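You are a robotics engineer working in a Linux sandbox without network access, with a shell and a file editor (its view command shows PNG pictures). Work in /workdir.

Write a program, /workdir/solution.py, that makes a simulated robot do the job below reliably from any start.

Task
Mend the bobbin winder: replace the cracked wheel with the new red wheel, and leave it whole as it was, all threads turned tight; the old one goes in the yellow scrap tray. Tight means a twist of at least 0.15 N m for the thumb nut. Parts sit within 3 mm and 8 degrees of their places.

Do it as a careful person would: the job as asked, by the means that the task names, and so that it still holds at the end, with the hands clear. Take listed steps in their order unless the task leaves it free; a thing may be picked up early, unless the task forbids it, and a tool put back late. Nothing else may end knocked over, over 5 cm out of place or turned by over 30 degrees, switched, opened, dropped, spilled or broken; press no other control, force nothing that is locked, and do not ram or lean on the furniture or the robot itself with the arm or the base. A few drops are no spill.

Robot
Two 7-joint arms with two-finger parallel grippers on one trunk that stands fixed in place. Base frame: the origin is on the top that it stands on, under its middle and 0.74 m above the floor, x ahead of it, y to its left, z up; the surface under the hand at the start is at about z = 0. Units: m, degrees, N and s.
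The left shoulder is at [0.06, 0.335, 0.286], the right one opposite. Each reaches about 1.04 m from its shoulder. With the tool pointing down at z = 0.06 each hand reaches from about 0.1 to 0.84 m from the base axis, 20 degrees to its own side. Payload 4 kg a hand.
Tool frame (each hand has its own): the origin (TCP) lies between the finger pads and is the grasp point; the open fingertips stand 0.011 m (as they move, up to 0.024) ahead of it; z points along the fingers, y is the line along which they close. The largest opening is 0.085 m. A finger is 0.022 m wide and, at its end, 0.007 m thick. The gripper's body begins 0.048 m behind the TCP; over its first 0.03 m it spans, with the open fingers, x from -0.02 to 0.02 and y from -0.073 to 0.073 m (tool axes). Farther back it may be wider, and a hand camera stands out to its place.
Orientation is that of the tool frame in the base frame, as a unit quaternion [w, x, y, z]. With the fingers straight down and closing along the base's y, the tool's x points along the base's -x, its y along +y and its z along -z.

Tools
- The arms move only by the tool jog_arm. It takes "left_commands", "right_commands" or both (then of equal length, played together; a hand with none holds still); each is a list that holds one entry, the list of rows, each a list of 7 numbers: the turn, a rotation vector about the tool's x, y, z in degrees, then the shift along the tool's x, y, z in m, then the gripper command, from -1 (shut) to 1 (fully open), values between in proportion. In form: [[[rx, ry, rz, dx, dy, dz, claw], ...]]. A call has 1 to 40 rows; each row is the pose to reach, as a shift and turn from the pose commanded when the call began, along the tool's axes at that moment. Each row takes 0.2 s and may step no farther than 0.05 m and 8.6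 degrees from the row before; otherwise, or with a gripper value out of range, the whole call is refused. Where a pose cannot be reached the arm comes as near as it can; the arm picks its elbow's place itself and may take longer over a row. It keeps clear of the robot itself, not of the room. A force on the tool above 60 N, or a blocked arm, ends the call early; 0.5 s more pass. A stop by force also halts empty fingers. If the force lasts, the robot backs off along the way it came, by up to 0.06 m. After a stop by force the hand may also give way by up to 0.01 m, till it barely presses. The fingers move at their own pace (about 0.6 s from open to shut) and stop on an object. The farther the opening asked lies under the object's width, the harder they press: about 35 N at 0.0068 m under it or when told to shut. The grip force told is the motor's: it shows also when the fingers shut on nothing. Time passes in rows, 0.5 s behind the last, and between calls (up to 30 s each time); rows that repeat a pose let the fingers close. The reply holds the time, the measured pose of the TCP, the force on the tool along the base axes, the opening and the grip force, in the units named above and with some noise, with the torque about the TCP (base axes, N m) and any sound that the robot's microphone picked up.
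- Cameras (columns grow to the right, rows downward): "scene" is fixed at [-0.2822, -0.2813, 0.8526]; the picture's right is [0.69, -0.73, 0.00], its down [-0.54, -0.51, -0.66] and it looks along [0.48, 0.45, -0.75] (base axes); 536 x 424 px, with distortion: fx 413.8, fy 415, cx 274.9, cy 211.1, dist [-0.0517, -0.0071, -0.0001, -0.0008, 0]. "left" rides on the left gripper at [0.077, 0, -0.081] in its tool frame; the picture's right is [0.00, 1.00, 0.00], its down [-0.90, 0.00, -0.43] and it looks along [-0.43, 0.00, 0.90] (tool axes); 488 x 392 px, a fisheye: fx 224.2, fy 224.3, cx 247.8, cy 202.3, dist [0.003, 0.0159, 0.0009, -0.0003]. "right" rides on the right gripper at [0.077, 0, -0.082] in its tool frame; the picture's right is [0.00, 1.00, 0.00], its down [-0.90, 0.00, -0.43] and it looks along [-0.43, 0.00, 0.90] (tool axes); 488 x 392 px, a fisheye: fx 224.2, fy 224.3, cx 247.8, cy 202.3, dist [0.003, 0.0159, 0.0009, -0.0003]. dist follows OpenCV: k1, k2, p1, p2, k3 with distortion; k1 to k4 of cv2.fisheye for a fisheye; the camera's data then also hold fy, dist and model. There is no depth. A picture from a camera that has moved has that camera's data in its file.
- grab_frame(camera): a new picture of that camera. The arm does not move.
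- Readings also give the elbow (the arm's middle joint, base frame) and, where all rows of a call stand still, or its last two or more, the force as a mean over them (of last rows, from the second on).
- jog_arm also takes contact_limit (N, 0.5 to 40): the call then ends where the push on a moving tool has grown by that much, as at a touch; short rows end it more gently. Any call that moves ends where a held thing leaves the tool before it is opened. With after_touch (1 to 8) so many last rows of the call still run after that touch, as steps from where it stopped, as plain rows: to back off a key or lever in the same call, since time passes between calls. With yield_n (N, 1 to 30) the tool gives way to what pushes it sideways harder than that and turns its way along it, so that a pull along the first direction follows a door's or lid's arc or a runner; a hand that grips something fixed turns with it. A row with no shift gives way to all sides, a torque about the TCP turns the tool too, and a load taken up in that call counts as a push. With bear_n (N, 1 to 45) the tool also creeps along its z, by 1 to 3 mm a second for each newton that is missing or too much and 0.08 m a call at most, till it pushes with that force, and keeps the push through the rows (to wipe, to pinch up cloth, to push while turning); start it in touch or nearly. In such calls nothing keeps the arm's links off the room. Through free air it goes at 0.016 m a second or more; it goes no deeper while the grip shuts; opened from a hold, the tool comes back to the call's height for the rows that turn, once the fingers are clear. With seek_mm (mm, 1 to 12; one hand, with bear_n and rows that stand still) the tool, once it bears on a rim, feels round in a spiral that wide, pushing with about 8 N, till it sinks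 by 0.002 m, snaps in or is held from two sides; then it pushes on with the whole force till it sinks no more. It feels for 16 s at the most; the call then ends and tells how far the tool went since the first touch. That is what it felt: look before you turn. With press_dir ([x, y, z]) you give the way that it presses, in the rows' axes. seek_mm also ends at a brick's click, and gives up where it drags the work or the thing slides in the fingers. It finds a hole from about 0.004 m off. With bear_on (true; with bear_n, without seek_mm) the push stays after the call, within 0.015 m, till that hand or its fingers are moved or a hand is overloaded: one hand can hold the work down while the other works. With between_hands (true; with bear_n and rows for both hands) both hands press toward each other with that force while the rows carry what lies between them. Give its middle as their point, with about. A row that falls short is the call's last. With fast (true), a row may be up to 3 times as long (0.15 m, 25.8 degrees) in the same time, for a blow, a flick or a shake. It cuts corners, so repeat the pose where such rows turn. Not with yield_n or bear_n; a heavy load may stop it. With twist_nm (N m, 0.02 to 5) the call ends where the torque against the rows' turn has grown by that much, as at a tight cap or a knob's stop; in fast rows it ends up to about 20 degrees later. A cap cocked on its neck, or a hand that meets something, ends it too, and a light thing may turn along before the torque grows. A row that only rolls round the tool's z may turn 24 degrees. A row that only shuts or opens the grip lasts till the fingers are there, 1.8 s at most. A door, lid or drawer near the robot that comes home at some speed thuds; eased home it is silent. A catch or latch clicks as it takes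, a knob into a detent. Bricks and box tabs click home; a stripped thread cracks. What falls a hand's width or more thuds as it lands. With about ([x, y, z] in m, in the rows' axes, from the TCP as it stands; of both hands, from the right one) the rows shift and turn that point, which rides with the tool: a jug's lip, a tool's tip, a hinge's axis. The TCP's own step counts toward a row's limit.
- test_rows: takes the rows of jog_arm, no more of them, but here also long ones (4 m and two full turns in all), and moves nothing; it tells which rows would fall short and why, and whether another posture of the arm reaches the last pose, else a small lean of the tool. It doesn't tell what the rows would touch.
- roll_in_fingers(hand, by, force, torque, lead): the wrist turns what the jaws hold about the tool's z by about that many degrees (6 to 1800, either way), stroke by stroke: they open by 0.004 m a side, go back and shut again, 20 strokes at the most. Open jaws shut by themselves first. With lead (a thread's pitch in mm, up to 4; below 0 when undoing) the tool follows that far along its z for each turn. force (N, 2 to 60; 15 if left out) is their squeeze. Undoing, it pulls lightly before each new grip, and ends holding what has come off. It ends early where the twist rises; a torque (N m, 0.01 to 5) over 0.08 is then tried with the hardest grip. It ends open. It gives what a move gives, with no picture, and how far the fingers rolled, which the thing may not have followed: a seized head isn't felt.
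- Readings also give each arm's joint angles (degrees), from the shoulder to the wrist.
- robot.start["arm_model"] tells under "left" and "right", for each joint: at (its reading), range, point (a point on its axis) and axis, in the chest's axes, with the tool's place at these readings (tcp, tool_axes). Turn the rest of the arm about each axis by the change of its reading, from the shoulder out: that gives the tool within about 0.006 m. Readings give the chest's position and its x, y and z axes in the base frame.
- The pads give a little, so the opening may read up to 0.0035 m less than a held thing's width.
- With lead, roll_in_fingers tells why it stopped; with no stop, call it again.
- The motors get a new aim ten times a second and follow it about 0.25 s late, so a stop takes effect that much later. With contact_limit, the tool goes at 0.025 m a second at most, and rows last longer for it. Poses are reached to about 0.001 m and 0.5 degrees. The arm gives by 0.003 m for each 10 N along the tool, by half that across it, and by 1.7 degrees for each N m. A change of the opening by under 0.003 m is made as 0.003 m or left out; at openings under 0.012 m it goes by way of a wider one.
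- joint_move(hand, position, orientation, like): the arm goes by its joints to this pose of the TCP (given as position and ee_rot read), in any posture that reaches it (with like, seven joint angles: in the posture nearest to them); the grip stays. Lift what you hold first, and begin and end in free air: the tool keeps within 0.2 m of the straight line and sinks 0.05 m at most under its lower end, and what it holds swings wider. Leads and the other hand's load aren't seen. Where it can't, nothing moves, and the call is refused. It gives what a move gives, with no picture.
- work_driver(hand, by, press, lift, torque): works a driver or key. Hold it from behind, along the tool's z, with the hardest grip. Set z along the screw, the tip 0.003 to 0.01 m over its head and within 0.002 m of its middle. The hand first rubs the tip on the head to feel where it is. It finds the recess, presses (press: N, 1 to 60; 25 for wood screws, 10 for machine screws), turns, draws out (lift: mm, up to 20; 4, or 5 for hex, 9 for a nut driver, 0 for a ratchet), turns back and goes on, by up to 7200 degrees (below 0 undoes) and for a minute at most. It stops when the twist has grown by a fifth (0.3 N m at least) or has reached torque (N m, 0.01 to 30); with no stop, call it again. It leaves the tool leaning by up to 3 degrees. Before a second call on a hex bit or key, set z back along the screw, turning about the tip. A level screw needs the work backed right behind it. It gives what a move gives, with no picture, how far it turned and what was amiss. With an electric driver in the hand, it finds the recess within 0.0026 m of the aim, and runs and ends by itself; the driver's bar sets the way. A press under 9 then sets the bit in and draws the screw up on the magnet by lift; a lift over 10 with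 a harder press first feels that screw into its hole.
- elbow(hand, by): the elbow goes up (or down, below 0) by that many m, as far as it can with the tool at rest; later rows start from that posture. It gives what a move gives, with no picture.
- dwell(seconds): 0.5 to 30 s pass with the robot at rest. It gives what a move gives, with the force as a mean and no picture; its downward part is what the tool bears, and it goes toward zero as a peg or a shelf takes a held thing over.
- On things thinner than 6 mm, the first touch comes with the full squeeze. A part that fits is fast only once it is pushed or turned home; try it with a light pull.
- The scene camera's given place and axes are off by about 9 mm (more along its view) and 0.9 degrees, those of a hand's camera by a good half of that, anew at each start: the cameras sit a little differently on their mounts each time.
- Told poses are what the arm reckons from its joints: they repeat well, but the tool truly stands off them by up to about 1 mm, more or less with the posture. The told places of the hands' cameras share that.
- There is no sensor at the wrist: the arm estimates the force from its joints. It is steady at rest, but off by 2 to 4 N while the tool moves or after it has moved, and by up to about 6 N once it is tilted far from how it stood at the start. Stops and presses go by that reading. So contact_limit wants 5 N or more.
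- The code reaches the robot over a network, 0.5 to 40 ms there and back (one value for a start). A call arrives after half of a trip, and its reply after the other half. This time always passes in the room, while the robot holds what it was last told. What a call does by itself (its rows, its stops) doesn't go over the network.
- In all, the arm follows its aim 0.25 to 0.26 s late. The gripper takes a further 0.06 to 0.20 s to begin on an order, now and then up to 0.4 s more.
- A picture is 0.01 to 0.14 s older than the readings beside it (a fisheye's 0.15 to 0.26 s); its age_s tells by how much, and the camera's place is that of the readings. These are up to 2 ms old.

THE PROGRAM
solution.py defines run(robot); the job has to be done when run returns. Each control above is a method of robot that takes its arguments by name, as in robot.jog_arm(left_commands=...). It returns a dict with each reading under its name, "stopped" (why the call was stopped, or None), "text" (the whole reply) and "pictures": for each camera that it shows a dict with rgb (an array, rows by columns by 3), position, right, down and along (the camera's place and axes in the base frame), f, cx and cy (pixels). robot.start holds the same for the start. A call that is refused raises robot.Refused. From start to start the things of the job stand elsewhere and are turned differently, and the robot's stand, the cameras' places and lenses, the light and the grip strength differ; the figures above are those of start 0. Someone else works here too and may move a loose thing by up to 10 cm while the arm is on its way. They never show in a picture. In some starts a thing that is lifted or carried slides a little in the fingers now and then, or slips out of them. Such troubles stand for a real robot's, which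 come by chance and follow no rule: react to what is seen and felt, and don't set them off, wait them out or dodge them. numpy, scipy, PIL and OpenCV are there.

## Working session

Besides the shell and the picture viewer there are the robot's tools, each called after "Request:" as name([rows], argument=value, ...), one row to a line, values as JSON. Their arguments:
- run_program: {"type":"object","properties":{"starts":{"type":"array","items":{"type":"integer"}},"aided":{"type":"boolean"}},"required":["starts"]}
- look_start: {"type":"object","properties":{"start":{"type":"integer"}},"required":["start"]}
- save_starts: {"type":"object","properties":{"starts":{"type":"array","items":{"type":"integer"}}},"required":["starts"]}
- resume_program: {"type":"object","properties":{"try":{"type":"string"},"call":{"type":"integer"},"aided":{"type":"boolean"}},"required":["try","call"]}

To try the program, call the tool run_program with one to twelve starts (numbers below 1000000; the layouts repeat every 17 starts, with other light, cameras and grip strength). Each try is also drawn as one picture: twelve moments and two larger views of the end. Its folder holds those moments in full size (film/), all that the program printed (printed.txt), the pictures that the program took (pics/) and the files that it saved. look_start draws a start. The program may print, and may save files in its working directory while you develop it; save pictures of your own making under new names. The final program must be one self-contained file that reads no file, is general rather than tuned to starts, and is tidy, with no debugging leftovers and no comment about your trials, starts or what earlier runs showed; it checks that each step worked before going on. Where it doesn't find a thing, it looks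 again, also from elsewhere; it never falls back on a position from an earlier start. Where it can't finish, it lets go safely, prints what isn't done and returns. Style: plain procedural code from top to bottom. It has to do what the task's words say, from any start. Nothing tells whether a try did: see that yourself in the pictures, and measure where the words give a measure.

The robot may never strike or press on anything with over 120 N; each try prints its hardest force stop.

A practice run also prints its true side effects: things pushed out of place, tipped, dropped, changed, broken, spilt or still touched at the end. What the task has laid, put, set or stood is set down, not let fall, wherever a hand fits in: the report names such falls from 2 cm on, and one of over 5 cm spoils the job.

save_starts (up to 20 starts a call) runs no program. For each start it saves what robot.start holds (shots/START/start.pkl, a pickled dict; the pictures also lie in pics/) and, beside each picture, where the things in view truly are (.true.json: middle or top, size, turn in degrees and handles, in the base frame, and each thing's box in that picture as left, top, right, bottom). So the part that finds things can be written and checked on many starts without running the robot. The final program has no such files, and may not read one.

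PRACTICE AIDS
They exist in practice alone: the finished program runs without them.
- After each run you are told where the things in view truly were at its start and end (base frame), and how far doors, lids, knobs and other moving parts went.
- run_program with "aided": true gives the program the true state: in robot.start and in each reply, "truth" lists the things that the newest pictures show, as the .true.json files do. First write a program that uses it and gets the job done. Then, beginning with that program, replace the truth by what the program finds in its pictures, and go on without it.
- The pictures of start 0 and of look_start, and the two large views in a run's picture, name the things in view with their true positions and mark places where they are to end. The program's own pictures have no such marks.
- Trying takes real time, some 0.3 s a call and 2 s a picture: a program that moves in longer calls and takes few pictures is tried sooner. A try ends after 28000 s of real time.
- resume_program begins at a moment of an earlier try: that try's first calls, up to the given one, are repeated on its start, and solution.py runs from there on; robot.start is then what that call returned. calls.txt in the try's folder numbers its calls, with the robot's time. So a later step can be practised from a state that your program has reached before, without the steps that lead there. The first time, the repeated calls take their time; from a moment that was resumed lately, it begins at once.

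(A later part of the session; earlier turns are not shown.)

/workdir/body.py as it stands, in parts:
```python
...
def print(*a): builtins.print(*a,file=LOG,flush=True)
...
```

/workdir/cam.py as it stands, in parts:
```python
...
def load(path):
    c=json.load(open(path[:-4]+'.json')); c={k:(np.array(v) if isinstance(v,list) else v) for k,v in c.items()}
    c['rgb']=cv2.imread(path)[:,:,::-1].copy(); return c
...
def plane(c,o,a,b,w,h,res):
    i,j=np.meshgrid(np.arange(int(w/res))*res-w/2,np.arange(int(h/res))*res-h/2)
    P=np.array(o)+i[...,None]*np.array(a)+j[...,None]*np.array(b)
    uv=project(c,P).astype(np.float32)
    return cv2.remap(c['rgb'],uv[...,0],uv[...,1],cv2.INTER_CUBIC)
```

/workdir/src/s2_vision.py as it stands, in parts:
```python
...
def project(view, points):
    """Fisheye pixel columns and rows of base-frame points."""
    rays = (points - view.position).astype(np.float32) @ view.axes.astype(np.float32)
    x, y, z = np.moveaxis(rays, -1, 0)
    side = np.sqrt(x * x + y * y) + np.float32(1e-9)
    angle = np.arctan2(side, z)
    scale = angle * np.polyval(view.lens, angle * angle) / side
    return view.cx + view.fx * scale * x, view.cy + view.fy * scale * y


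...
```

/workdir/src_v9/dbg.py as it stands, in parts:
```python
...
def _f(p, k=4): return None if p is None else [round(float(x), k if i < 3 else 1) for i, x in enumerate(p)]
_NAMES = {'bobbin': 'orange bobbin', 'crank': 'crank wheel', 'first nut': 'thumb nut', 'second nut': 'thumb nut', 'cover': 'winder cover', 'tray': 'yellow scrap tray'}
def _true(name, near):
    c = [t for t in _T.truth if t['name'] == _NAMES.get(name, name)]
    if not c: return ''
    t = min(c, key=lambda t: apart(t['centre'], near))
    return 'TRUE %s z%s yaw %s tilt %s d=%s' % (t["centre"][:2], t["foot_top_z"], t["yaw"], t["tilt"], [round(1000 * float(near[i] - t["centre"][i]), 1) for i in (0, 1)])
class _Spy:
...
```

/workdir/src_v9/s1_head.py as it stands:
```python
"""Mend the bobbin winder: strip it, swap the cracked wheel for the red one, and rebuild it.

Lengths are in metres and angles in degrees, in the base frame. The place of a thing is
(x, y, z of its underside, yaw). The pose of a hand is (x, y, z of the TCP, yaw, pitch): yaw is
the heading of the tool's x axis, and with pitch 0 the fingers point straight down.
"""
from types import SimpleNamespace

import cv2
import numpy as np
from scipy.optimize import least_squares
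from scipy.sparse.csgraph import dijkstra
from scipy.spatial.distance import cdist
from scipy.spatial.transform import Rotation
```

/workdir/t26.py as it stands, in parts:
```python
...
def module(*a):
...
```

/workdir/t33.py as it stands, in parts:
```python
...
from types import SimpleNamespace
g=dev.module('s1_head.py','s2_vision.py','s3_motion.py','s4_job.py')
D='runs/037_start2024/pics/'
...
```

```bash
cd /workdir; for s in 1 2 4 5 7 10; do echo "== $s"; sed -n '/_over_pins/,$p' runs/038_start$s/log.txt | grep -E 'DROPPED|RESULT|search_all|search_propped|!!|hold |slide_clear' | cut -c1-190 | awk '{k=$2" "$3" "$4} c[k]++<6' | head -24; done
```

```text
== 1
1114.5 hold cover [-0.6 -0.  25.3] pitch 0.0 -> 0 
1123.6 DROPPED [0.2306, -0.2664, 0.026, -44.3]
1131.3 search_all ('cover', 0, [0.1945, -0.3178, 0.0, -46.5], 0.5, 'TRUE [0.196, -0.319] z[0.0, 0.009] yaw -47.0 tilt 180 d=[-1.5, 1.2]') cpu 3.3
1151.8 slide_clear True 
1160.4 search_all ('cover', 0, [0.2167, -0.3322, 0.0, -46.6], 0.52, 'TRUE [0.217, -0.332] z[0.0, 0.009] yaw -47.0 tilt 180 d=[-0.3, -0.2]') cpu 3.3
1180.5 slide_clear True 
1188.7 search_all ('cover', 0, [0.2331, -0.3486, 0.0003, -46.6], 0.52, 'TRUE [0.234, -0.349] z[0.0, 0.009] yaw -47.0 tilt 180 d=[-0.9, 0.4]') cpu 3.7
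1204.3 hold cover [-32.6   0.   47.5] pitch -24.0 -> -24 
1258.3 hold cover [42.1  0.  25.2] pitch 0.0 -> 0 
1272.5 RESULT 0 TRUE [0.08, -0.147] z[0.0, 0.009] yaw 75.0 tilt 180 d=[149.6, -104.3]
1280.1 hold cover [ 0.   0.  24.9] pitch 0.0 -> 0 
1290.1 DROPPED [0.2191, -0.2616, 0.026, -225.2]
1297.5 search_all ('cover', 0, [0.1712, -0.3126, 0.0, 145.9], 0.51, 'TRUE [0.172, -0.313] z[0.0, 0.009] yaw 146.0 tilt 0 d=[-0.8, 0.4]') cpu 2.8
1309.6 hold cover [ 1.8 -0.  26.2] pitch -8.0 -> -8 askew
1339.2 search_all ('cover', 0, [0.0948, -0.1171, 0.0, 74.8], 0.51, 'TRUE [0.095, -0.117] z[0.0, 0.009] yaw 75.0 tilt 0 d=[-0.2, -0.1]') cpu 3.1
1361.2 hold cover [-21.2  -0.   25. ] pitch 0.0 -> 0 
1378.0 RESULT 0 TRUE [0.096, -0.116] z[0.0, 0.009] yaw -105.0 tilt 0 d=[133.6, -135.3]
1384.8 hold cover [ 0.  -0.  24.8] pitch 0.0 -> 0 
1395.0 DROPPED [0.2281, -0.2388, 0.026, -46.0]
1406.0 search_all ('cover', 0, [0.2653, -0.1952, 0.0008, -47.2], 0.51, 'TRUE [0.266, -0.196] z[0.0, 0.009] yaw -47.0 tilt 180 d=[-0.7, 0.8]') cpu 2.9
1413.4 slide_clear False 
1430.1 slide_clear False 
1447.0 slide_clear False 
1464.4 slide_clear False 
== 2
 336.5 hold cover [ 0.2  0.  24.5] pitch 0.0 -> 0 
 345.8 DROPPED [0.2405, -0.236, 0.026, -43.8]
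 351.8 search_all ('cover', 0, [0.2658, -0.2057, 0.0054, -45.6], 0.39, 'TRUE [0.265, -0.206] z[0.0, 0.022] yaw -45.0 tilt 17 d=[0.8, 0.3]') cpu 2.3
 358.0 slide_clear False 
 370.7 search_all ('cover', 0, [0.2662, -0.2058, 0.0072, -45.5], 0.46, 'TRUE [0.265, -0.206] z[0.0, 0.022] yaw -45.0 tilt 17 d=[1.2, 0.2]') cpu 2.2
 376.7 slide_clear False 
 386.3 search_all ('cover', 0, [0.2659, -0.2058, 0.0072, -45.5], 0.44, 'TRUE [0.265, -0.206] z[0.0, 0.022] yaw -45.0 tilt 17 d=[0.9, 0.2]') cpu 2.0
 392.1 slide_clear False 
 406.2 search_all ('cover', 0, [0.2653, -0.2054, 0.0067, -45.4], 0.4, 'TRUE [0.265, -0.206] z[0.0, 0.022] yaw -45.0 tilt 17 d=[0.3, 0.6]') cpu 2.2
 412.8 slide_clear False 
 426.8 search_all ('cover', 0, [0.2665, -0.2053, 0.0071, -45.4], 0.42, 'TRUE [0.265, -0.206] z[0.0, 0.022] yaw -45.0 tilt 17 d=[1.5, 0.7]') cpu 2.0
 432.8 slide_clear False 
 444.6 search_all ('cover', 0, [0.2655, -0.2058, 0.0075, -45.3], 0.41, 'TRUE [0.265, -0.206] z[0.0, 0.022] yaw -45.0 tilt 17 d=[0.5, 0.2]') cpu 2.1
 450.9 slide_clear False 
== 4
 330.9 hold cover [-0.3  0.  24.6] pitch 0.0 -> 0 
 339.8 DROPPED [0.2414, -0.2393, 0.026, -41.9]
 346.7 search_propped (40, [0.2608, -0.2229, 0.0006, 132.0], 0.35, 'TRUE [0.262, -0.222] z[0.0, 0.035] yaw -48.0 tilt 40 d=[-1.2, -0.9]') cpu 15.0
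 346.7 search_all ('cover', 40, [0.2608, -0.2229, 0.0006, 132.0], 0.35, 'TRUE [0.262, -0.222] z[0.0, 0.035] yaw -48.0 tilt 40 d=[-1.2, -0.9]') cpu 49.1
 380.1 slide_clear False 
 389.4 search_propped (40, [0.261, -0.223, 0.0003, 132.0], 0.41, 'TRUE [0.262, -0.222] z[0.0, 0.035] yaw -48.0 tilt 40 d=[-1.0, -1.0]') cpu 14.8
 389.4 search_all ('cover', 40, [0.261, -0.223, 0.0003, 132.0], 0.41, 'TRUE [0.262, -0.222] z[0.0, 0.035] yaw -48.0 tilt 40 d=[-1.0, -1.0]') cpu 46.7
 422.8 slide_clear False 
 431.6 search_propped (40, [0.2608, -0.2231, 0.0008, 132.1], 0.4, 'TRUE [0.262, -0.222] z[0.0, 0.035] yaw -48.0 tilt 40 d=[-1.2, -1.1]') cpu 13.7
 431.6 search_all ('cover', 40, [0.2608, -0.2231, 0.0008, 132.1], 0.4, 'TRUE [0.262, -0.222] z[0.0, 0.035] yaw -48.0 tilt 40 d=[-1.2, -1.1]') cpu 43.3
 464.5 slide_clear False 
 473.7 search_propped (40, [0.2609, -0.223, 0.0016, 132.1], 0.4, 'TRUE [0.262, -0.222] z[0.0, 0.035] yaw -48.0 tilt 40 d=[-1.1, -1.0]') cpu 14.6
 473.7 search_all ('cover', 40, [0.2609, -0.223, 0.0016, 132.1], 0.4, 'TRUE [0.262, -0.222] z[0.0, 0.035] yaw -48.0 tilt 40 d=[-1.1, -1.0]') cpu 44.5
 507.2 slide_clear False 
 515.9 search_propped (40, [0.2608, -0.2225, 0.0, 132.1], 0.37, 'TRUE [0.262, -0.222] z[0.0, 0.035] yaw -48.0 tilt 40 d=[-1.2, -0.5]') cpu 13.0
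 515.9 search_all ('cover', 40, [0.2608, -0.2225, 0.0, 132.1], 0.37, 'TRUE [0.262, -0.222] z[0.0, 0.035] yaw -48.0 tilt 40 d=[-1.2, -0.5]') cpu 44.2
 549.0 slide_clear False 
 557.7 search_propped (40, [0.2607, -0.2227, 0.0, 132.0], 0.39, 'TRUE [0.262, -0.222] z[0.0, 0.035] yaw -48.0 tilt 40 d=[-1.3, -0.7]') cpu 15.1
 557.7 search_all ('cover', 40, [0.2607, -0.2227, 0.0, 132.0], 0.39, 'TRUE [0.262, -0.222] z[0.0, 0.035] yaw -48.0 tilt 40 d=[-1.3, -0.7]') cpu 47.0
 590.9 slide_clear False 
 602.9 search_propped (40, [0.2607, -0.2227, 0.0, 132.0], 0.4, 'TRUE [0.262, -0.222] z[0.0, 0.035] yaw -48.0 tilt 40 d=[-1.3, -0.7]') cpu 15.5
 647.5 search_propped (40, [0.2615, -0.2227, 0.0005, 132.0], 0.4, 'TRUE [0.262, -0.222] z[0.0, 0.035] yaw -48.0 tilt 40 d=[-0.5, -0.7]') cpu 14.4
 689.0 search_propped (40, [0.2604, -0.2222, 0.0, 132.0], 0.4, 'TRUE [0.262, -0.222] z[0.0, 0.035] yaw -48.0 tilt 40 d=[-1.6, -0.2]') cpu 15.3
 735.7 search_propped (40, [0.2608, -0.2228, 0.0, 132.0], 0.41, 'TRUE [0.262, -0.222] z[0.0, 0.035] yaw -48.0 tilt 40 d=[-1.2, -0.8]') cpu 15.2
== 5
 341.4 hold cover [ 0.2  0.  25.2] pitch 0.0 -> 0 
 350.2 DROPPED [0.2334, -0.2351, 0.026, -47.6]
 357.7 search_all ('cover', 0, [0.2837, -0.1956, 0.0, -49.7], 0.47, 'TRUE [0.283, -0.196] z[0.0, 0.009] yaw -49.0 tilt 180 d=[0.7, 0.4]') cpu 3.3
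 368.0 hold cover [21.1 -0.  24.8] pitch 0.0 -> 0 
 377.4 RESULT 0 TRUE [0.276, -0.163] z[0.0, 0.009] yaw -45.0 tilt 180 d=[-44.9, -89.4]
 383.5 hold cover [-0.  -0.  24.4] pitch 0.0 -> 0 
 391.3 DROPPED [0.2404, -0.2358, 0.026, -43.2]
 398.6 search_all ('cover', 0, [0.2746, -0.2094, 0.0049, -45.4], 0.43, 'TRUE [0.274, -0.21] z[0.0, 0.021] yaw -45.0 tilt 164 d=[0.6, 0.6]') cpu 2.9
 410.1 !! Setback the cover was not between the fingers in close_on
 419.5 search_all ('cover', 0, [0.2775, -0.207, 0.0, -44.0], 0.46, 'TRUE [0.278, -0.207] z[0.0, 0.009] yaw -44.0 tilt 180 d=[-0.5, -0.0]') cpu 2.6
 436.8 slide_clear True 
 447.7 search_all ('cover', 0, [0.2788, -0.1828, 0.0, -44.1], 0.49, 'TRUE [0.278, -0.183] z[0.0, 0.009] yaw -44.0 tilt 180 d=[0.8, 0.2]') cpu 2.7
 457.6 hold cover [-0.2 -0.  25. ] pitch 0.0 -> 0 
 466.5 RESULT 1 TRUE [0.276, -0.163] z[0.0, 0.009] yaw -45.0 tilt 180 d=[-44.9, -89.4]
 472.6 hold cover [-0.1 -0.  25.7] pitch 0.0 -> 0 
 480.2 DROPPED [0.2386, -0.2414, 0.026, -42.5]
 486.8 search_all ('cover', 0, [0.275, -0.2031, 0.0059, -50.9], 0.45, 'TRUE [0.274, -0.203] z[0.0, 0.022] yaw -51.0 tilt 12 d=[1.0, -0.1]') cpu 2.7
 501.2 !! Setback the cover was not between the fingers in close_on
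 509.7 search_all ('cover', 0, [0.2858, -0.195, 0.0, -50.3], 0.47, 'TRUE [0.285, -0.195] z[0.0, 0.009] yaw -50.0 tilt 0 d=[0.8, -0.0]') cpu 2.9
 521.3 hold cover [ 0.3 -0.  25.1] pitch 0.0 -> 0 
 530.3 RESULT 1 TRUE [0.276, -0.163] z[0.0, 0.009] yaw -45.0 tilt 0 d=[-44.9, -89.4]
== 7
 339.8 hold cover [ 0.2 -0.  24.7] pitch 0.0 -> 0 
 348.8 DROPPED [0.2199, -0.2514, 0.026, -44.4]
 355.4 search_all ('cover', 0, [0.1687, -0.2925, 0.0053, -38.2], 0.45, 'TRUE [0.17, -0.291] z[0.0, 0.021] yaw -39.0 tilt 164 d=[-1.3, -1.5]') cpu 2.8
 369.3 !! Setback the cover was not between the fingers in close_on
 381.9 search_all ('cover', 0, [0.1651, -0.2989, 0.0003, -36.5], 0.5, 'TRUE [0.165, -0.299] z[0.0, 0.009] yaw -37.0 tilt 180 d=[0.1, 0.1]') cpu 3.4
 395.8 hold cover [-21.9  -0.   26.1] pitch 0.0 -> 0 
 408.4 RESULT 1 TRUE [0.215, -0.101] z[0.0, 0.009] yaw -45.0 tilt 180 d=[15.3, -149.9]
 414.6 hold cover [ 0.1  0.  25.2] pitch 0.0 -> 0 
 423.9 DROPPED [0.2421, -0.2425, 0.026, -42.9]
 433.2 search_all ('cover', 0, [0.2852, -0.2095, 0.0091, -57.1], 0.44, 'TRUE [0.285, -0.208] z[0.0, 0.027] yaw -59.0 tilt 5 d=[0.2, -1.5]') cpu 3.1
 443.6 hold cover [41.8 -0.  25.5] pitch 0.0 -> 0 askew
 457.7 !! Setback the cover slipped out of the fingers in follow
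 473.3 search_all ('cover', 0, [0.2269, -0.0902, 0.0, -46.2], 0.49, 'TRUE [0.227, -0.09] z[0.0, 0.009] yaw -46.0 tilt 0 d=[-0.1, -0.2]') cpu 2.6
 483.1 hold cover [-0.  0. 25.] pitch 0.0 -> 0 
 492.8 RESULT 1 TRUE [0.2, -0.087] z[0.0, 0.009] yaw -45.0 tilt 0 d=[30.3, -163.9]
 498.8 hold cover [ 0.2  0.  25. ] pitch 0.0 -> 0 
 508.6 DROPPED [0.2214, -0.25, 0.026, -43.3]
 515.0 search_all ('cover', 0, [0.1839, -0.2979, 0.0, -44.0], 0.5, 'TRUE [0.184, -0.298] z[0.0, 0.009] yaw -44.0 tilt 180 d=[-0.1, 0.1]') cpu 2.6
 533.4 slide_clear True 
 540.7 search_all ('cover', 0, [0.2008, -0.3166, 0.0, -44.0], 0.5, 'TRUE [0.201, -0.317] z[0.0, 0.009] yaw -44.0 tilt 180 d=[-0.2, 0.4]') cpu 2.8
 560.7 slide_clear True 
 587.0 slide_clear True 
 611.4 hold cover [-32.8   0.   45.6] pitch -24.0 -> -24 
 651.9 hold cover [ 0.2  0.  25.2] pitch 0.0 -> 0 
== 10
 325.4 hold cover [ 0.1 -0.  25.2] pitch 0.0 -> 0 
 334.4 DROPPED [0.173, 0.0486, 0.026, 269.4]
 340.8 search_all ('cover', 0, [0.0899, 0.0392, 0.0, -81.5], 0.52, 'TRUE [0.089, 0.04] z[0.0, 0.009] yaw -82.0 tilt 180 d=[0.9, -0.8]') cpu 2.8
 352.4 hold cover [-41.7   0.   25.4] pitch 0.0 -> 0 askew
 377.4 search_all ('cover', 0, [0.2898, 0.0746, 0.0, -89.9], 0.53, 'TRUE [0.29, 0.075] z[0.0, 0.009] yaw -90.0 tilt 180 d=[-0.2, -0.4]') cpu 3.0
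 389.1 hold cover [-0.1  0.  25.1] pitch 0.0 -> 0 
 398.6 RESULT 0 TRUE [0.305, 0.074] z[0.0, 0.009] yaw -105.0 tilt 180 d=[-119.6, -14.9]
 404.6 hold cover [ 0.3 -0.  24.9] pitch 0.0 -> 0 
 413.6 DROPPED [0.1988, 0.0647, 0.026, 268.5]
 423.3 search_all ('cover', 0, [0.2484, 0.0603, 0.0125, -97.5], 0.42, 'TRUE [0.249, 0.06] z[0.0, 0.034] yaw -100.0 tilt 7 d=[-0.6, 0.3]') cpu 3.5
 433.7 hold cover [21.2  0.  25.3] pitch 0.0 -> 0 askew
 457.2 search_all ('cover', 0, [0.3048, 0.0744, 0.0, -104.5], 0.54, 'TRUE [0.305, 0.074] z[0.0, 0.009] yaw -105.0 tilt 0 d=[-0.2, 0.4]') cpu 2.5
 466.4 hold cover [-0.2  0.  24.7] pitch 0.0 -> 0 
 475.3 RESULT 0 TRUE [0.306, 0.075] z[0.0, 0.009] yaw -105.0 tilt 0 d=[-120.6, -15.9]
 481.2 hold cover [-0.3 -0.  25.5] pitch 0.0 -> 0 
 490.4 DROPPED [0.1712, 0.0486, 0.026, -89.4]
 497.1 search_all ('cover', 0, [0.1121, 0.0456, 0.0, -82.1], 0.54, 'TRUE [0.112, 0.046] z[0.0, 0.009] yaw -82.0 tilt 180 d=[0.1, -0.4]') cpu 2.7
 508.3 hold cover [-42.5   0.   25.8] pitch 0.0 -> 0 askew
 536.2 search_all ('cover', 0, [0.2895, 0.075, 0.0, -89.9], 0.53, 'TRUE [0.289, 0.075] z[0.0, 0.009] yaw -90.0 tilt 180 d=[0.5, 0.0]') cpu 2.7
 545.6 hold cover [ 0.2  0.  25.8] pitch 0.0 -> 0 
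 555.3 RESULT 0 TRUE [0.305, 0.074] z[0.0, 0.009] yaw -105.0 tilt 180 d=[-119.6, -14.9]
```

```bash
cd /workdir && python3 -c "
from PIL import Image
import glob
o=Image.new('RGB',(3*488,2*392))
for i,s in enumerate((1,2,4)):
    fs=sorted(glob.glob(f'runs/038_start{s}/pics/*_left.png'),key=lambda f:int(f.split('/')[-1].split('_')[0]))
    for j in (0,1): o.paste(Image.open(fs[-1-j]),(i*488,j*392))
o.save('/tmp/o.png')"
```

```text
(no output)
```

View /tmp/o.png

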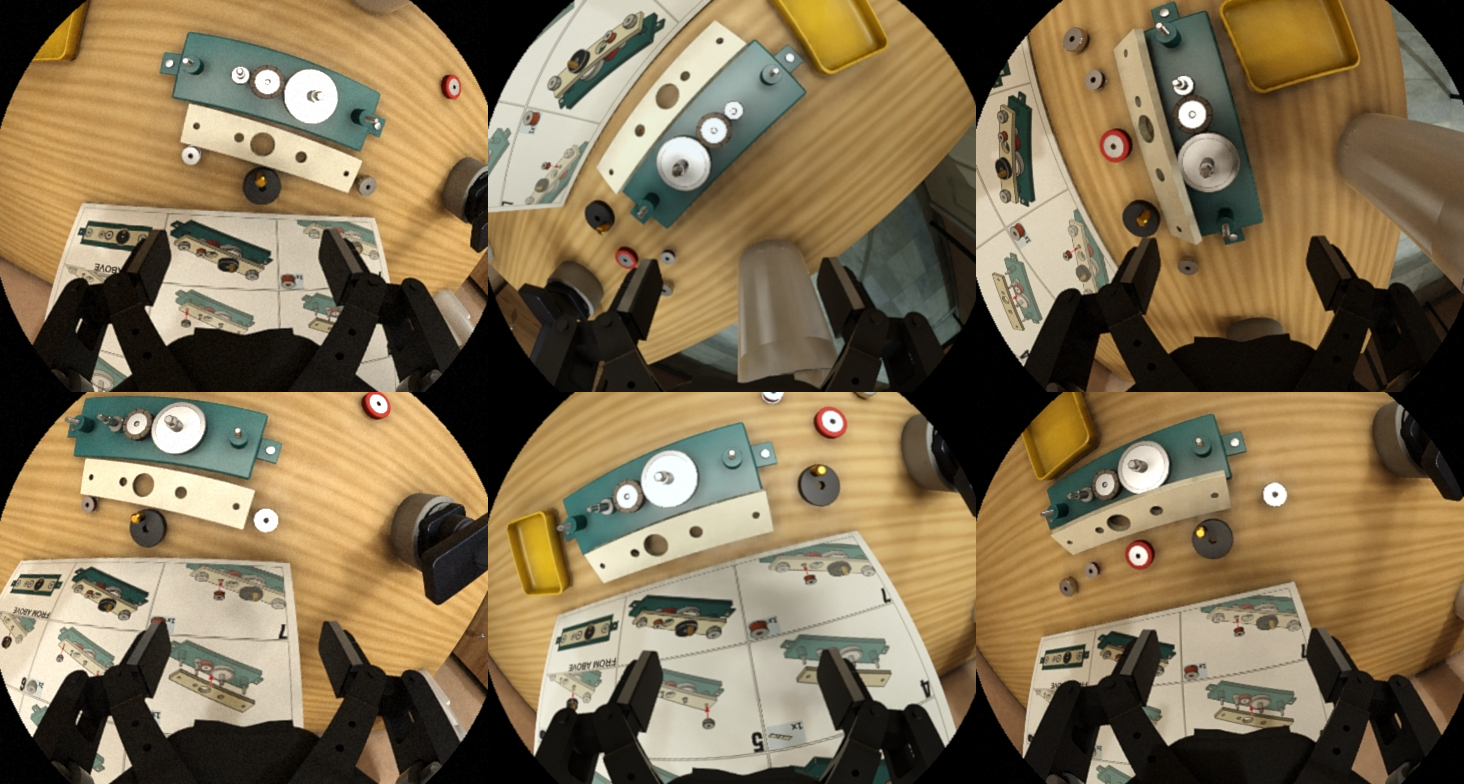

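```bash
cd /workdir && cat > t34.py <<'EOF'
import pickle, numpy as np, cv2, glob, dev
from cam import load
g=dev.module('s1_head.py','s2_vision.py','s3_motion.py','s4_job.py')
rows=[]
for s in (5,10,7):
    recs=pickle.load(open(f'runs/038_start{s}/recs.pkl','rb'))
    files={}
    for f in glob.glob(f'runs/038_start{s}/pics/*.png'):
        if 'scene' in f or '/000_' in f: continue
        c=load(f); files[tuple(np.round(c['position'],4))]=c
    got={}
    for r in recs:
        t=[t for t in r['truth'] if t['name']=='winder cover' and not t.get('old')]
        c=files.get(tuple(np.round(r['pic']['position'],4)))
        if not t or c is None or t[0]['foot_top_z'][1]>0.011: continue
        t=t[0]; d=np.hypot(*(c['position'][:2]-t['centre'][:2]))+c['position'][2]
        if t['tilt'] not in got or d<got[t['tilt']][0]: got[t['tilt']]=(d,c,t)
    for k,(d,c,t) in got.items():
        import cam
        a=np.array([*g['heading'](t['yaw']),0]); b=np.array([*g['heading'](t['yaw']-90),0])
        im=cam.plane(c,[*t['centre'][:2],0.009],a,b,0.26,0.075,0.0003)[:,:,::-1].copy()
        cv2.putText(im,f'start {s} tilt {k}',(5,20),0,0.7,(0,0,255),2); rows.append(im); print(s,k,t)
cv2.imwrite('/tmp/o.png',np.vstack(rows[:4]))
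EOF
python3 t34.py | cut -c1-400
```

```text
5 180 {'name': 'winder cover', 'centre': [0.276, -0.163, 0.005], 'size': [0.208, 0.044, 0.009], 'yaw': -45.0, 'tilt': 180, 'foot_top_z': [0.0, 0.009]}
5 0 {'name': 'winder cover', 'centre': [0.276, -0.163, 0.005], 'size': [0.208, 0.044, 0.009], 'yaw': -45.0, 'tilt': 0, 'foot_top_z': [0.0, 0.009]}
10 180 {'name': 'winder cover', 'centre': [0.305, 0.074, 0.005], 'size': [0.208, 0.044, 0.009], 'yaw': -105.0, 'tilt': 180, 'foot_top_z': [0.0, 0.009]}
10 0 {'name': 'winder cover', 'centre': [0.306, 0.075, 0.005], 'size': [0.208, 0.044, 0.009], 'yaw': -105.0, 'tilt': 0, 'foot_top_z': [0.0, 0.009]}
7 180 {'name': 'winder cover', 'centre': [0.2, -0.087, 0.005], 'size': [0.208, 0.044, 0.009], 'yaw': 135.0, 'tilt': 180, 'foot_top_z': [0.0, 0.009]}
7 0 {'name': 'winder cover', 'centre': [0.2, -0.087, 0.005], 'size': [0.208, 0.044, 0.009], 'yaw': -45.0, 'tilt': 0, 'foot_top_z': [0.0, 0.009]}
```

View /tmp/o.png

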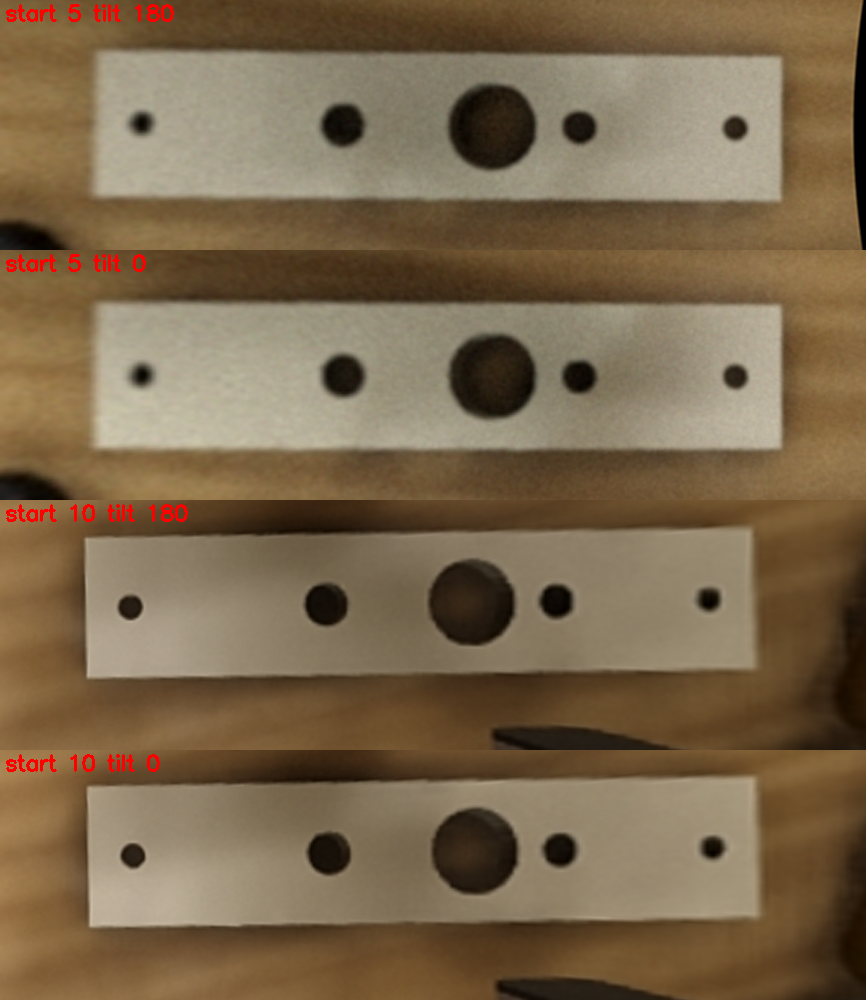

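```bash
cd /workdir && cat > t35.py <<'EOF'
import pickle, numpy as np, dev, sys
from types import SimpleNamespace as NS
g=dev.module('s1_head.py','s2_vision.py','s3_motion.py','s4_job.py')
for s in (1,2,4):
    recs=pickle.load(open(f'runs/038_start{s}/recs.pkl','rb'))
    u=[u for r in recs for u in r.get('uses',[]) if u['kind']=='search_all'][-1]
    places=u['places']; place,_,tilt=u['result']; places['cover']=place
    w=places['winder']
    def loc(p): d=np.array(p[:2])-w[:2]; return np.round([d@g['heading'](w[3]),d@g['heading'](w[3]+90)],3).tolist()+[round(float(g['wrap'](p[3]-w[3])))]
    print('==',s,tilt,round(place[2],4),{k:loc(p) for k,p in places.items()})
    job=NS(places=places)
    for side in ('left','right'):
        arm=NS(shoulder=g['SHOULDERS'][side],load=None)
        shares=np.array([0,-.2,.2,-.4,.4,-.7,.7])
        for pitch in (0,-16,16,-32,32):
            out=[]
            for turn in (0,180):
                P=g['grip_poses'](place,0.044,[place[3]+turn],[pitch],shares*0.106)
                ok=g['in_reach'](job,arm,P)&g['in_reach'](job,arm,g['raised'](P,0.064))
                B=g['hand_balls'](arm,0.06)
                for p,o in zip(P,ok):
                    if not o: out.append('.'); continue
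                    r={n:g['clearance'](p[None],B,np.array(g['blocks_of'](n,q)))[0] for n,q in places.items() if n!='cover'}
                    r['fix']=g['clearance'](p[None],B,g['obstacles'](job)[:4])[0]
                    n=min(r,key=r.get); out.append('%s%d'%(n[:3],1000*r[n]))
            if any(o!='.' for o in out): print(side,pitch,' '.join(out))
EOF
python3 t35.py; for s in 1 2 4; do tail -40 runs/038_start$s/log.txt | grep -E 'approach|test:|NONE' | cut -c1-200 | tail -5; done
```

```text
== 1 0 0.0 {'winder': [0.0, 0.0, 0], 'leaflet': [0.026, 0.156, 11], 'cracked wheel': [0.016, -0.0, 0], 'tray': [0.304, -0.04, -5], 'red wheel': [-0.218, -0.098, 45], 'bobbin': [0.075, 0.095, -30], 'crank': [-0.009, 0.095, 15], 'first nut': [-0.138, 0.074, 45], 'second nut': [0.043, -0.107, -45], 'cover': [-0.014, 0.065, -2]}
left 0 cra-18 win-7 cra-12 win-6 win-6 win-6 win-6 cra-18 cra-12 win-7 win-6 win-6 . win-6
left -16 cra-19 cra-9 cra-12 win-6 win-6 win-6 . cra-18 cra-16 win-6 win-6 win-6 win-6 win-6
left 16 cra-18 win-6 cra-16 win-6 win-6 win-6 win-6 . . . . win-6 . win-6
left -32 . cra-13 . win-6 . win-6 . . . . . . . .
right 0 cra-18 . cra-12 . win-6 win-6 win-6 cra-18 cra-12 . win-6 . win-6 win-6
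right -16 cra-19 cra-9 cra-12 . win-6 . win-6 . . . . win-6 . win-6
right 16 . . . win-6 . win-6 . cra-19 cra-12 cra-9 win-6 . win-6 .
right -32 cra-19 cra-13 cra-12 win-6 win-6 win-6 win-6 . . win-6 . win-6 . fix-18
right 32 . win-6 . win-6 . fix-18 . cra-19 cra-12 cra-13 win-6 win-6 win-6 win-6
== 2 0 0.0045 {'winder': [0.0, 0.0, 0], 'leaflet': [0.004, 0.096, 0], 'cracked wheel': [0.016, -0.0, 0], 'tray': [0.181, 0.006, 81], 'red wheel': [-0.199, -0.023, 45], 'bobbin': [-0.147, -0.065, 0], 'crank': [-0.17, 0.041, 15], 'first nut': [-0.201, -0.096, -75], 'second nut': [-0.254, -0.065, -60], 'cover': [-0.007, 0.057, 0]}
left 0 lea-6 win-7 lea-6 lea-7 lea-6 lea-7 lea-6 lea-6 lea-6 win-7 lea-6 lea-7 lea-6 lea-7
left -16 lea-6 win-8 lea-6 lea-6 lea-6 lea-7 . lea-6 lea-6 win-8 lea-6 lea-6 lea-5 lea-7
left 16 lea-6 win-8 lea-6 lea-6 lea-6 lea-7 lea-5 lea-6 . win-8 . lea-6 . lea-7
left -32 . . . win-7 . lea-7 . . . . . . . .
left 32 . . . . . . . . . . . . . lea-7
right 0 . . lea-6 . lea-6 . lea-6 . lea-6 . lea-6 . lea-6 .
right -16 lea-6 win-8 lea-6 lea-6 lea-6 . lea-5 . . . . . . lea-7
right 16 . . . . . lea-7 . lea-6 lea-6 win-8 lea-6 lea-6 lea-5 .
right -32 lea-6 win-8 lea-6 win-7 lea-6 lea-7 win-6 . . win-8 . lea-6 . fix-18
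right 32 . win-8 . lea-6 . fix-18 . lea-6 lea-6 win-8 lea-6 win-7 win-6 lea-7
== 4 40 0.0 {'winder': [0.0, 0.0, 0], 'leaflet': [0.057, 0.163, -2], 'cracked wheel': [0.016, 0.0, 0], 'tray': [0.069, -0.099, 97], 'red wheel': [0.014, 0.088, 45], 'bobbin': [0.085, 0.085, -60], 'crank': [-0.074, 0.095, 30], 'first nut': [-0.148, 0.064, -120], 'second nut': [0.138, 0.095, -15], 'cover': [0.001, 0.043, 177]}
left 0 win-9 cra-12 win-20 win-18 win-19 . cra-16 win-9 win-20 cra-12 win-19 win-18 cra-16 win-6
left -16 win-10 cra-12 win-20 win-10 win-16 win-6 cra-16 cra-10 win-16 cra-12 win-18 . cra-15 .
left 16 . . . . win-18 . cra-15 win-10 win-20 cra-12 win-16 win-10 cra-16 win-6
left -32 . . . . . . . . . . win-18 . cra-13 .
right 0 . . . . . win-6 . . . . . . . win-6
right -16 . . . . . . cra-16 cra-10 win-16 cra-12 . win-11 . win-13
right 16 cra-10 cra-12 win-16 win-11 . win-13 . . . . . . cra-16 .
right -32 . . . . win-13 . cra-16 cra-10 win-16 win-18 win-18 win-10 cra-13 win-15
right 32 cra-10 win-18 win-16 win-10 win-18 win-15 cra-13 . . . win-13 . cra-16 .
1560.2 approach left [0.3055, -0.1951, 0.16, 240.0, 0.0] 
1560.2 approach left None 
1560.2 approach left None 
1566.5 approach right None 
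1567.5 approach left None 
 519.6 approach left [0.2656, -0.1255, 0.16, 210.0, 0.0] 
 526.4 approach left [0.1856, -0.2855, 0.16, 0.0, 0.0] 
 526.4 approach left None 
 526.4 approach left None 
 533.0 approach right None 
 731.6 approach left [0.2604, -0.1022, 0.16, 210.0, 0.0] 
 735.7 approach left [0.1804, -0.2222, 0.13, 300.0, 0.0] 
 735.7 approach left None 
 735.7 approach left None 
 768.8 approach right None 
```

```bash
cd /workdir && awk '$1>215 && $1<1110' runs/038_start1/log.txt | grep -E '=====|!!|search_all|hold |slide_clear|STOP|approach' | grep -v 'approach left \[[-0-9., ]*0\.1[369], ' | cut -c1-230 | head -60; echo; grep -l 'cover slipped' runs/*/printed.txt | wc -l; grep -L XXXX runs/0[23]*/printed.txt | wc -l; grep -l 'cover slipped' runs/0[23]*/printed.txt | tr '\n' ' '
```

```text
 218.9   #121 l elb 0 {'by': 0.3} [0.1717, -0.0171, 0.1601, 209.9, -0.1] w 0.0849 0.0 F [-0.2, -1.4, 0.5] el [0.15, 0.21, 0.68]  left hand out of reach, approached as far as the arm can: row 1
 222.0   #125 l elb 0 {'by': 0.3} [0.1327, -0.1518, 0.1602, 172.1, 0.2] w 0.0849 0.0 F [-1.8, -1.6, -0.5] el [0.16, 0.11, 0.64]  left hand out of reach, approached as far as the arm can: row 1
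 224.5   #127 l elb 0 {'by': 0.3} [0.0527, -0.1365, 0.1595, 150.1, -0.1] w 0.0849 0.0 F [-2.1, -0.4, 0.0] el [0.11, 0.12, 0.65]  left hand out of reach, approached as far as the arm can: row 1
 226.4 search_all ('first nut', 90, [0.0101, -0.0598, 0.0, -86.4], 0.1, 'TRUE [0.009, -0.058] z[-0.002, 0.028] yaw -26.0 tilt 90 d=[1.1, -1.8]') cpu 1.0
 243.5 search_all ('first nut', 90, [0.0097, -0.06, 0.0, -90.0], 0.07, 'TRUE [0.008, -0.058] z[-0.003, 0.029] yaw -25.0 tilt 90 d=[1.7, -2.0]') cpu 1.2
 267.3 search_all ('first nut', 0, [0.1392, -0.1625, 0.0, 0.0], 0.13, 'TRUE [0.008, -0.058] z[-0.003, 0.029] yaw -25.0 tilt 90 d=[131.2, -104.5]') cpu 1.1
 271.7   #180 l elb 0 {'by': 0.3} [0.1512, -0.1538, 0.2131, -14.4, 0.1] w 0.0849 0.2 F [-1.5, 0.1, -1.6] el [0.15, 0.13, 0.65]  left hand out of reach, approached as far as the arm can: row 1
 275.4   #182 l elb 0 {'by': 0.3} [0.2655, -0.0919, 0.2911, -71.3, -0.1] w 0.0849 0.0 F [-1.6, 0.2, -0.7] el [0.17, 0.2, 0.67]  left hand out of reach, approached as far as the arm can: row 1
 301.2   #204 l elb 0 {'by': 0.3} [0.1096, -0.1224, 0.1671, 184.4, 0.2] w 0.0849 0.0 F [-0.8, 0.5, 0.7] el [0.14, 0.14, 0.65]  left hand out of reach, approached as far as the arm can: row 1
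 304.1   #206 l elb 0 {'by': 0.3} [0.0524, -0.1369, 0.1598, 150.1, 0.0] w 0.0849 0.0 F [0.3, 0.8, -1.4] el [0.11, 0.12, 0.65]  left hand out of reach, approached as far as the arm can: row 1
 306.0 search_all ('first nut', 90, [0.0092, -0.0601, 0.0, -89.7], 0.1, 'TRUE [0.008, -0.058] z[-0.003, 0.029] yaw -25.0 tilt 90 d=[1.2, -2.1]') 
 329.3   #230 l elb 0 {'by': 0.3} [0.0511, -0.1364, 0.1303, 150.2, 0.1] w 0.0849 0.0 F [0.7, -0.6, -0.9] el [0.08, 0.1, 0.64]  left hand out of reach, approached as far as the arm can: row 1
 331.1 search_all ('first nut', 90, [0.0098, -0.0598, 0.0, -90.7], 0.11, 'TRUE [0.008, -0.058] z[-0.003, 0.029] yaw -25.0 tilt 90 d=[1.8, -1.8]') cpu 1.0
 340.2   #239 l elb 0 {'by': 0.3} [0.1389, -0.1628, 0.0912, -45.0, 0.0] w 0.0421 0.1 F [-2.3, -1.9, -0.6] el [0.06, 0.06, 0.61]  left hand out of reach, approached as far as the arm can: row 1
 340.2 approach left [0.1392, -0.1625, 0.0267, 315.0, 0.0] 
 344.4 hold first nut [-0.  0. 27.] pitch 0.0 -> 0 askew
 346.0   #243 l jog 5 {'contact_limit': 16} [0.1402, -0.1617, 0.027, -45.0, -0.1] w 0.0239 38.0 F [0.0, -1.4, 2.5] el [0.07, 0.03, 0.58] STOP stopped in row 5 (left hand): the force on the tool changed by as much as was asked; the
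 347.9 !! Setback the first nut is caught in pick
 359.7 search_all ('first nut', 90, [0.0045, -0.0576, 0.0, -106.9], 0.13, 'TRUE [0.008, -0.058] z[-0.003, 0.029] yaw -25.0 tilt 90 d=[-3.5, 0.4]') 
 368.2   #263 l elb 0 {'by': 0.3} [0.0194, -0.1626, 0.1601, 30.0, -0.0] w 0.0849 0.1 F [-2.0, -0.8, 0.1] el [-0.02, 0.1, 0.63]  left hand out of reach, approached as far as the arm can: row 1
 372.5 search_all ('first nut', 0, [0.143, -0.1637, 0.0, 0.0], 0.11, 'TRUE [0.008, -0.058] z[-0.003, 0.029] yaw -25.0 tilt 90 d=[135.0, -105.7]') cpu 1.2
 397.1   #289 l elb 0 {'by': 0.3} [0.1614, -0.0786, 0.1314, 193.8, -0.1] w 0.0849 0.1 F [-2.4, -1.6, -0.7] el [0.12, 0.15, 0.66]  left hand out of reach, approached as far as the arm can: row 1
 401.9 search_all ('first nut', 90, [0.0097, -0.057, 0.0, 69.9], 0.09, 'TRUE [0.008, -0.058] z[-0.003, 0.029] yaw -25.0 tilt 90 d=[1.7, 1.0]') 
 414.7   #306 l elb 0 {'by': 0.3} [0.3804, -0.0293, 0.3703, 31.3, 0.0] w 0.0849 0.1 F [-2.1, 0.8, 1.0] el [0.14, 0.17, 0.67]  left hand out of reach, approached as far as the arm can: row 1
 436.4 search_all ('first nut', 90, [0.0078, -0.0587, 0.0, -78.5], 0.08, 'TRUE [0.008, -0.058] z[-0.003, 0.029] yaw -25.0 tilt 90 d=[-0.2, -0.7]') 
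 473.7 search_all ('first nut', 90, [0.2349, 0.3586, 0.0, 13.2], -0.07, 'TRUE [0.008, -0.058] z[-0.003, 0.029] yaw -25.0 tilt 90 d=[226.9, 416.6]') 
 492.7 approach left [0.0005, -0.0709, 0.0278, -106.9, -32.0] 
 493.7   #376 l jog 3  [0.0009, -0.0707, 0.0663, 252.9, -32.1] w 0.0423 0.1 F [1.0, 2.2, 0.4] el [0.02, -0.01, 0.54]  left hand out of reach, approached as far as the arm can: row 2 (row 2: the arm would meet the robot's body; sho
 493.7 !! Setback the left hand did not get where it was sent in move
 501.5   #382 l elb 0 {'by': 0.3} [0.0427, -0.14, 0.161, 192.3, -8.4] w 0.0851 0.0 F [-0.1, -0.7, -1.6] el [0.07, 0.1, 0.64]  left hand out of reach, approached as far as the arm can: row 1
 505.4   #385 l elb 0 {'by': 0.3} [0.0451, -0.1376, 0.1601, 150.0, 0.1] w 0.0851 0.1 F [-1.4, -0.6, 0.2] el [0.1, 0.12, 0.65]  left hand out of reach, approached as far as the arm can: row 1
 510.2 search_all ('first nut', 90, [0.0079, -0.0573, 0.0, 68.5], 0.14, 'TRUE [0.008, -0.058] z[-0.003, 0.029] yaw -25.0 tilt 90 d=[-0.1, 0.7]') 
 526.5 search_all ('first nut', 0, [0.1457, -0.1633, 0.0, 0.0], 0.12, 'TRUE [0.008, -0.058] z[-0.003, 0.029] yaw -25.0 tilt 90 d=[137.7, -105.3]') 
 538.9   #417 l elb 0 {'by': 0.3} [0.2695, -0.1505, 0.37, 13.3, 0.1] w 0.0851 0.0 F [-0.5, -1.2, 0.5] el [0.11, 0.12, 0.65]  left hand out of reach, approached as far as the arm can: row 1
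 556.9 search_all ('first nut', 90, [0.0094, -0.0594, 0.0, -87.1], 0.07, 'TRUE [0.008, -0.058] z[-0.003, 0.029] yaw -25.0 tilt 90 d=[1.4, -1.4]') cpu 1.1
 587.4 search_all ('first nut', 90, [0.0087, -0.0594, 0.0, -91.4], 0.08, 'TRUE [0.008, -0.058] z[-0.003, 0.029] yaw -25.0 tilt 90 d=[0.7, -1.4]') cpu 1.1
 610.4   #484 l elb 0 {'by': 0.3} [0.0496, -0.137, 0.1299, 150.0, -0.1] w 0.0851 0.0 F [-1.5, -0.3, -0.5] el [0.1, 0.1, 0.64]  left hand out of reach, approached as far as the arm can: row 1
 612.3 search_all ('first nut', 90, [0.0094, -0.0571, 0.0, 70.8], 0.1, 'TRUE [0.008, -0.058] z[-0.003, 0.029] yaw -25.0 tilt 90 d=[1.4, 0.9]') 
 619.5 approach left [0.009, -0.0643, 0.0282, 278.5, -16.0] 
 620.4   #493 l jog 3  [0.0098, -0.0646, 0.0662, -81.3, -16.2] w 0.0416 0.0 F [-0.8, -0.4, 2.0] el [-0.02, 0.06, 0.6]  left hand out of reach, approached as far as the arm can: row 2 (row 2: the arm would meet the robot's body; sh
 620.4 !! Setback the left hand did not get where it was sent in move
 633.0 search_all ('first nut', 90, [0.0074, -0.0599, 0.0, -92.1], 0.12, 'TRUE [0.008, -0.058] z[-0.003, 0.029] yaw -25.0 tilt 90 d=[-0.6, -1.9]') 
 643.1 search_all ('first nut', 0, [0.2509, -0.2818, 0.0468, 0.0], 0.04, 'TRUE [0.294, -0.315] z[0.043, 0.057] yaw -45.0 tilt 0 d=[-43.1, 33.2]') cpu 1.4
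 657.9   #528 l elb 0 {'by': 0.3} [0.27, -0.1496, 0.37, 13.4, 0.0] w 0.0851 0.1 F [-1.4, -0.4, -2.6] el [0.13, 0.13, 0.65]  left hand out of reach, approached as far as the arm can: row 1
 670.2   #538 l elb 0 {'by': 0.3} [0.0497, -0.1375, 0.1302, 150.1, 0.3] w 0.0851 0.1 F [0.9, -1.4, -1.1] el [0.12, 0.1, 0.63]  left hand out of reach, approached as far as the arm can: row 1
 672.7 search_all ('first nut', 90, [0.0077, -0.0592, 0.0, -80.0], 0.1, 'TRUE [0.008, -0.058] z[-0.003, 0.029] yaw -25.0 tilt 90 d=[-0.3, -1.2]') cpu 1.1
 698.3 search_all ('first nut', 0, [0.1361, -0.1615, 0.0008, 0.0], 0.09, 'TRUE [0.008, -0.058] z[-0.003, 0.029] yaw -25.0 tilt 90 d=[128.1, -103.5]') cpu 1.0
 703.2   #579 l elb 0 {'by': 0.3} [0.1307, -0.1351, 0.2273, 7.6, 0.0] w 0.0851 0.0 F [-0.5, -1.3, -0.6] el [0.12, 0.15, 0.66]  left hand out of reach, approached as far as the arm can: row 1
 724.5   #607 l elb 0 {'by': 0.3} [-0.0519, -0.1432, 0.1365, -57.8, -0.0] w 0.0851 0.0 F [-0.2, -0.1, 0.2] el [0.05, 0.09, 0.63]  left hand out of reach, approached as far as the arm can: row 1
 727.9   #609 l elb 0 {'by': 0.3} [0.0066, -0.1487, 0.1425, 244.9, -0.1] w 0.0851 0.0 F [-0.7, -1.6, -1.6] el [0.1, 0.09, 0.63]  left hand out of reach, approached as far as the arm can: row 1
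 731.6   #611 l elb 0 {'by': 0.3} [0.0654, -0.1538, 0.1487, 187.1, 0.1] w 0.0851 0.0 F [-2.1, -0.7, 0.0] el [0.13, 0.1, 0.63]  left hand out of reach, approached as far as the arm can: row 1
 734.2   #613 l elb 0 {'by': 0.3} [0.1295, -0.0986, 0.1596, 180.0, 0.2] w 0.0851 0.1 F [-0.7, -1.1, -0.9] el [0.12, 0.15, 0.66]  left hand out of reach, approached as far as the arm can: row 1
 734.2 search_all ('first nut', 0, [0.1373, -0.1612, 0.0024, 0.0], 0.11, 'TRUE [0.008, -0.058] z[-0.003, 0.029] yaw -25.0 tilt 90 d=[129.3, -103.2]') 
 741.4 approach left [0.0071, -0.0696, 0.0282, -92.1, -16.0] 
 746.1 hold first nut [-5.4 -0.  17.3] pitch -16.0 -> 44 askew
 748.4   #623 l jog 5  [0.0069, -0.0733, 0.0432, 267.8, -15.2] w 0.0269 37.8 F [-0.6, -5.5, -3.1] el [-0.0, 0.04, 0.59]  left hand out of reach, approached as far as the arm can: row 1 (row 1: the arm would meet the robot's body; 
 748.4 !! Setback the left hand did not get where it was sent in move
 749.2   #624 l jog 7  [0.0071, -0.0732, 0.0439, 267.8, -15.4] w 0.0269 37.8 F [-1.7, -5.0, -3.1] el [-0.0, 0.04, 0.59]  left hand out of reach, approached as far as the arm can: row 1 (row 1: the arm would meet the robot's body; 
 756.9   #630 l elb 0 {'by': 0.3} [0.1443, -0.0957, 0.0581, -42.6, -4.3] w 0.0269 38.3 F [0.1, -2.5, -2.3] el [0.09, 0.07, 0.61]  left hand out of reach, approached as far as the arm can: row 1
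 760.8   #633 l elb 0 {'by': 0.3} [0.1514, -0.0971, 0.0658, -2.2, -2.1] w 0.0269 37.7 F [1.2, -2.0, -0.8] el [0.1, 0.08, 0.62]  left hand out of reach, approached as far as the arm can: row 1

8
89
runs/022_start220/printed.txt runs/034_start11/printed.txt runs/035_start11/printed.txt runs/035_start9/printed.txt runs/037_start2015/printed.txt runs/037_start2017/printed.txt runs/037_start2024/printed.txt runs/038_start7/printed.txt 
```

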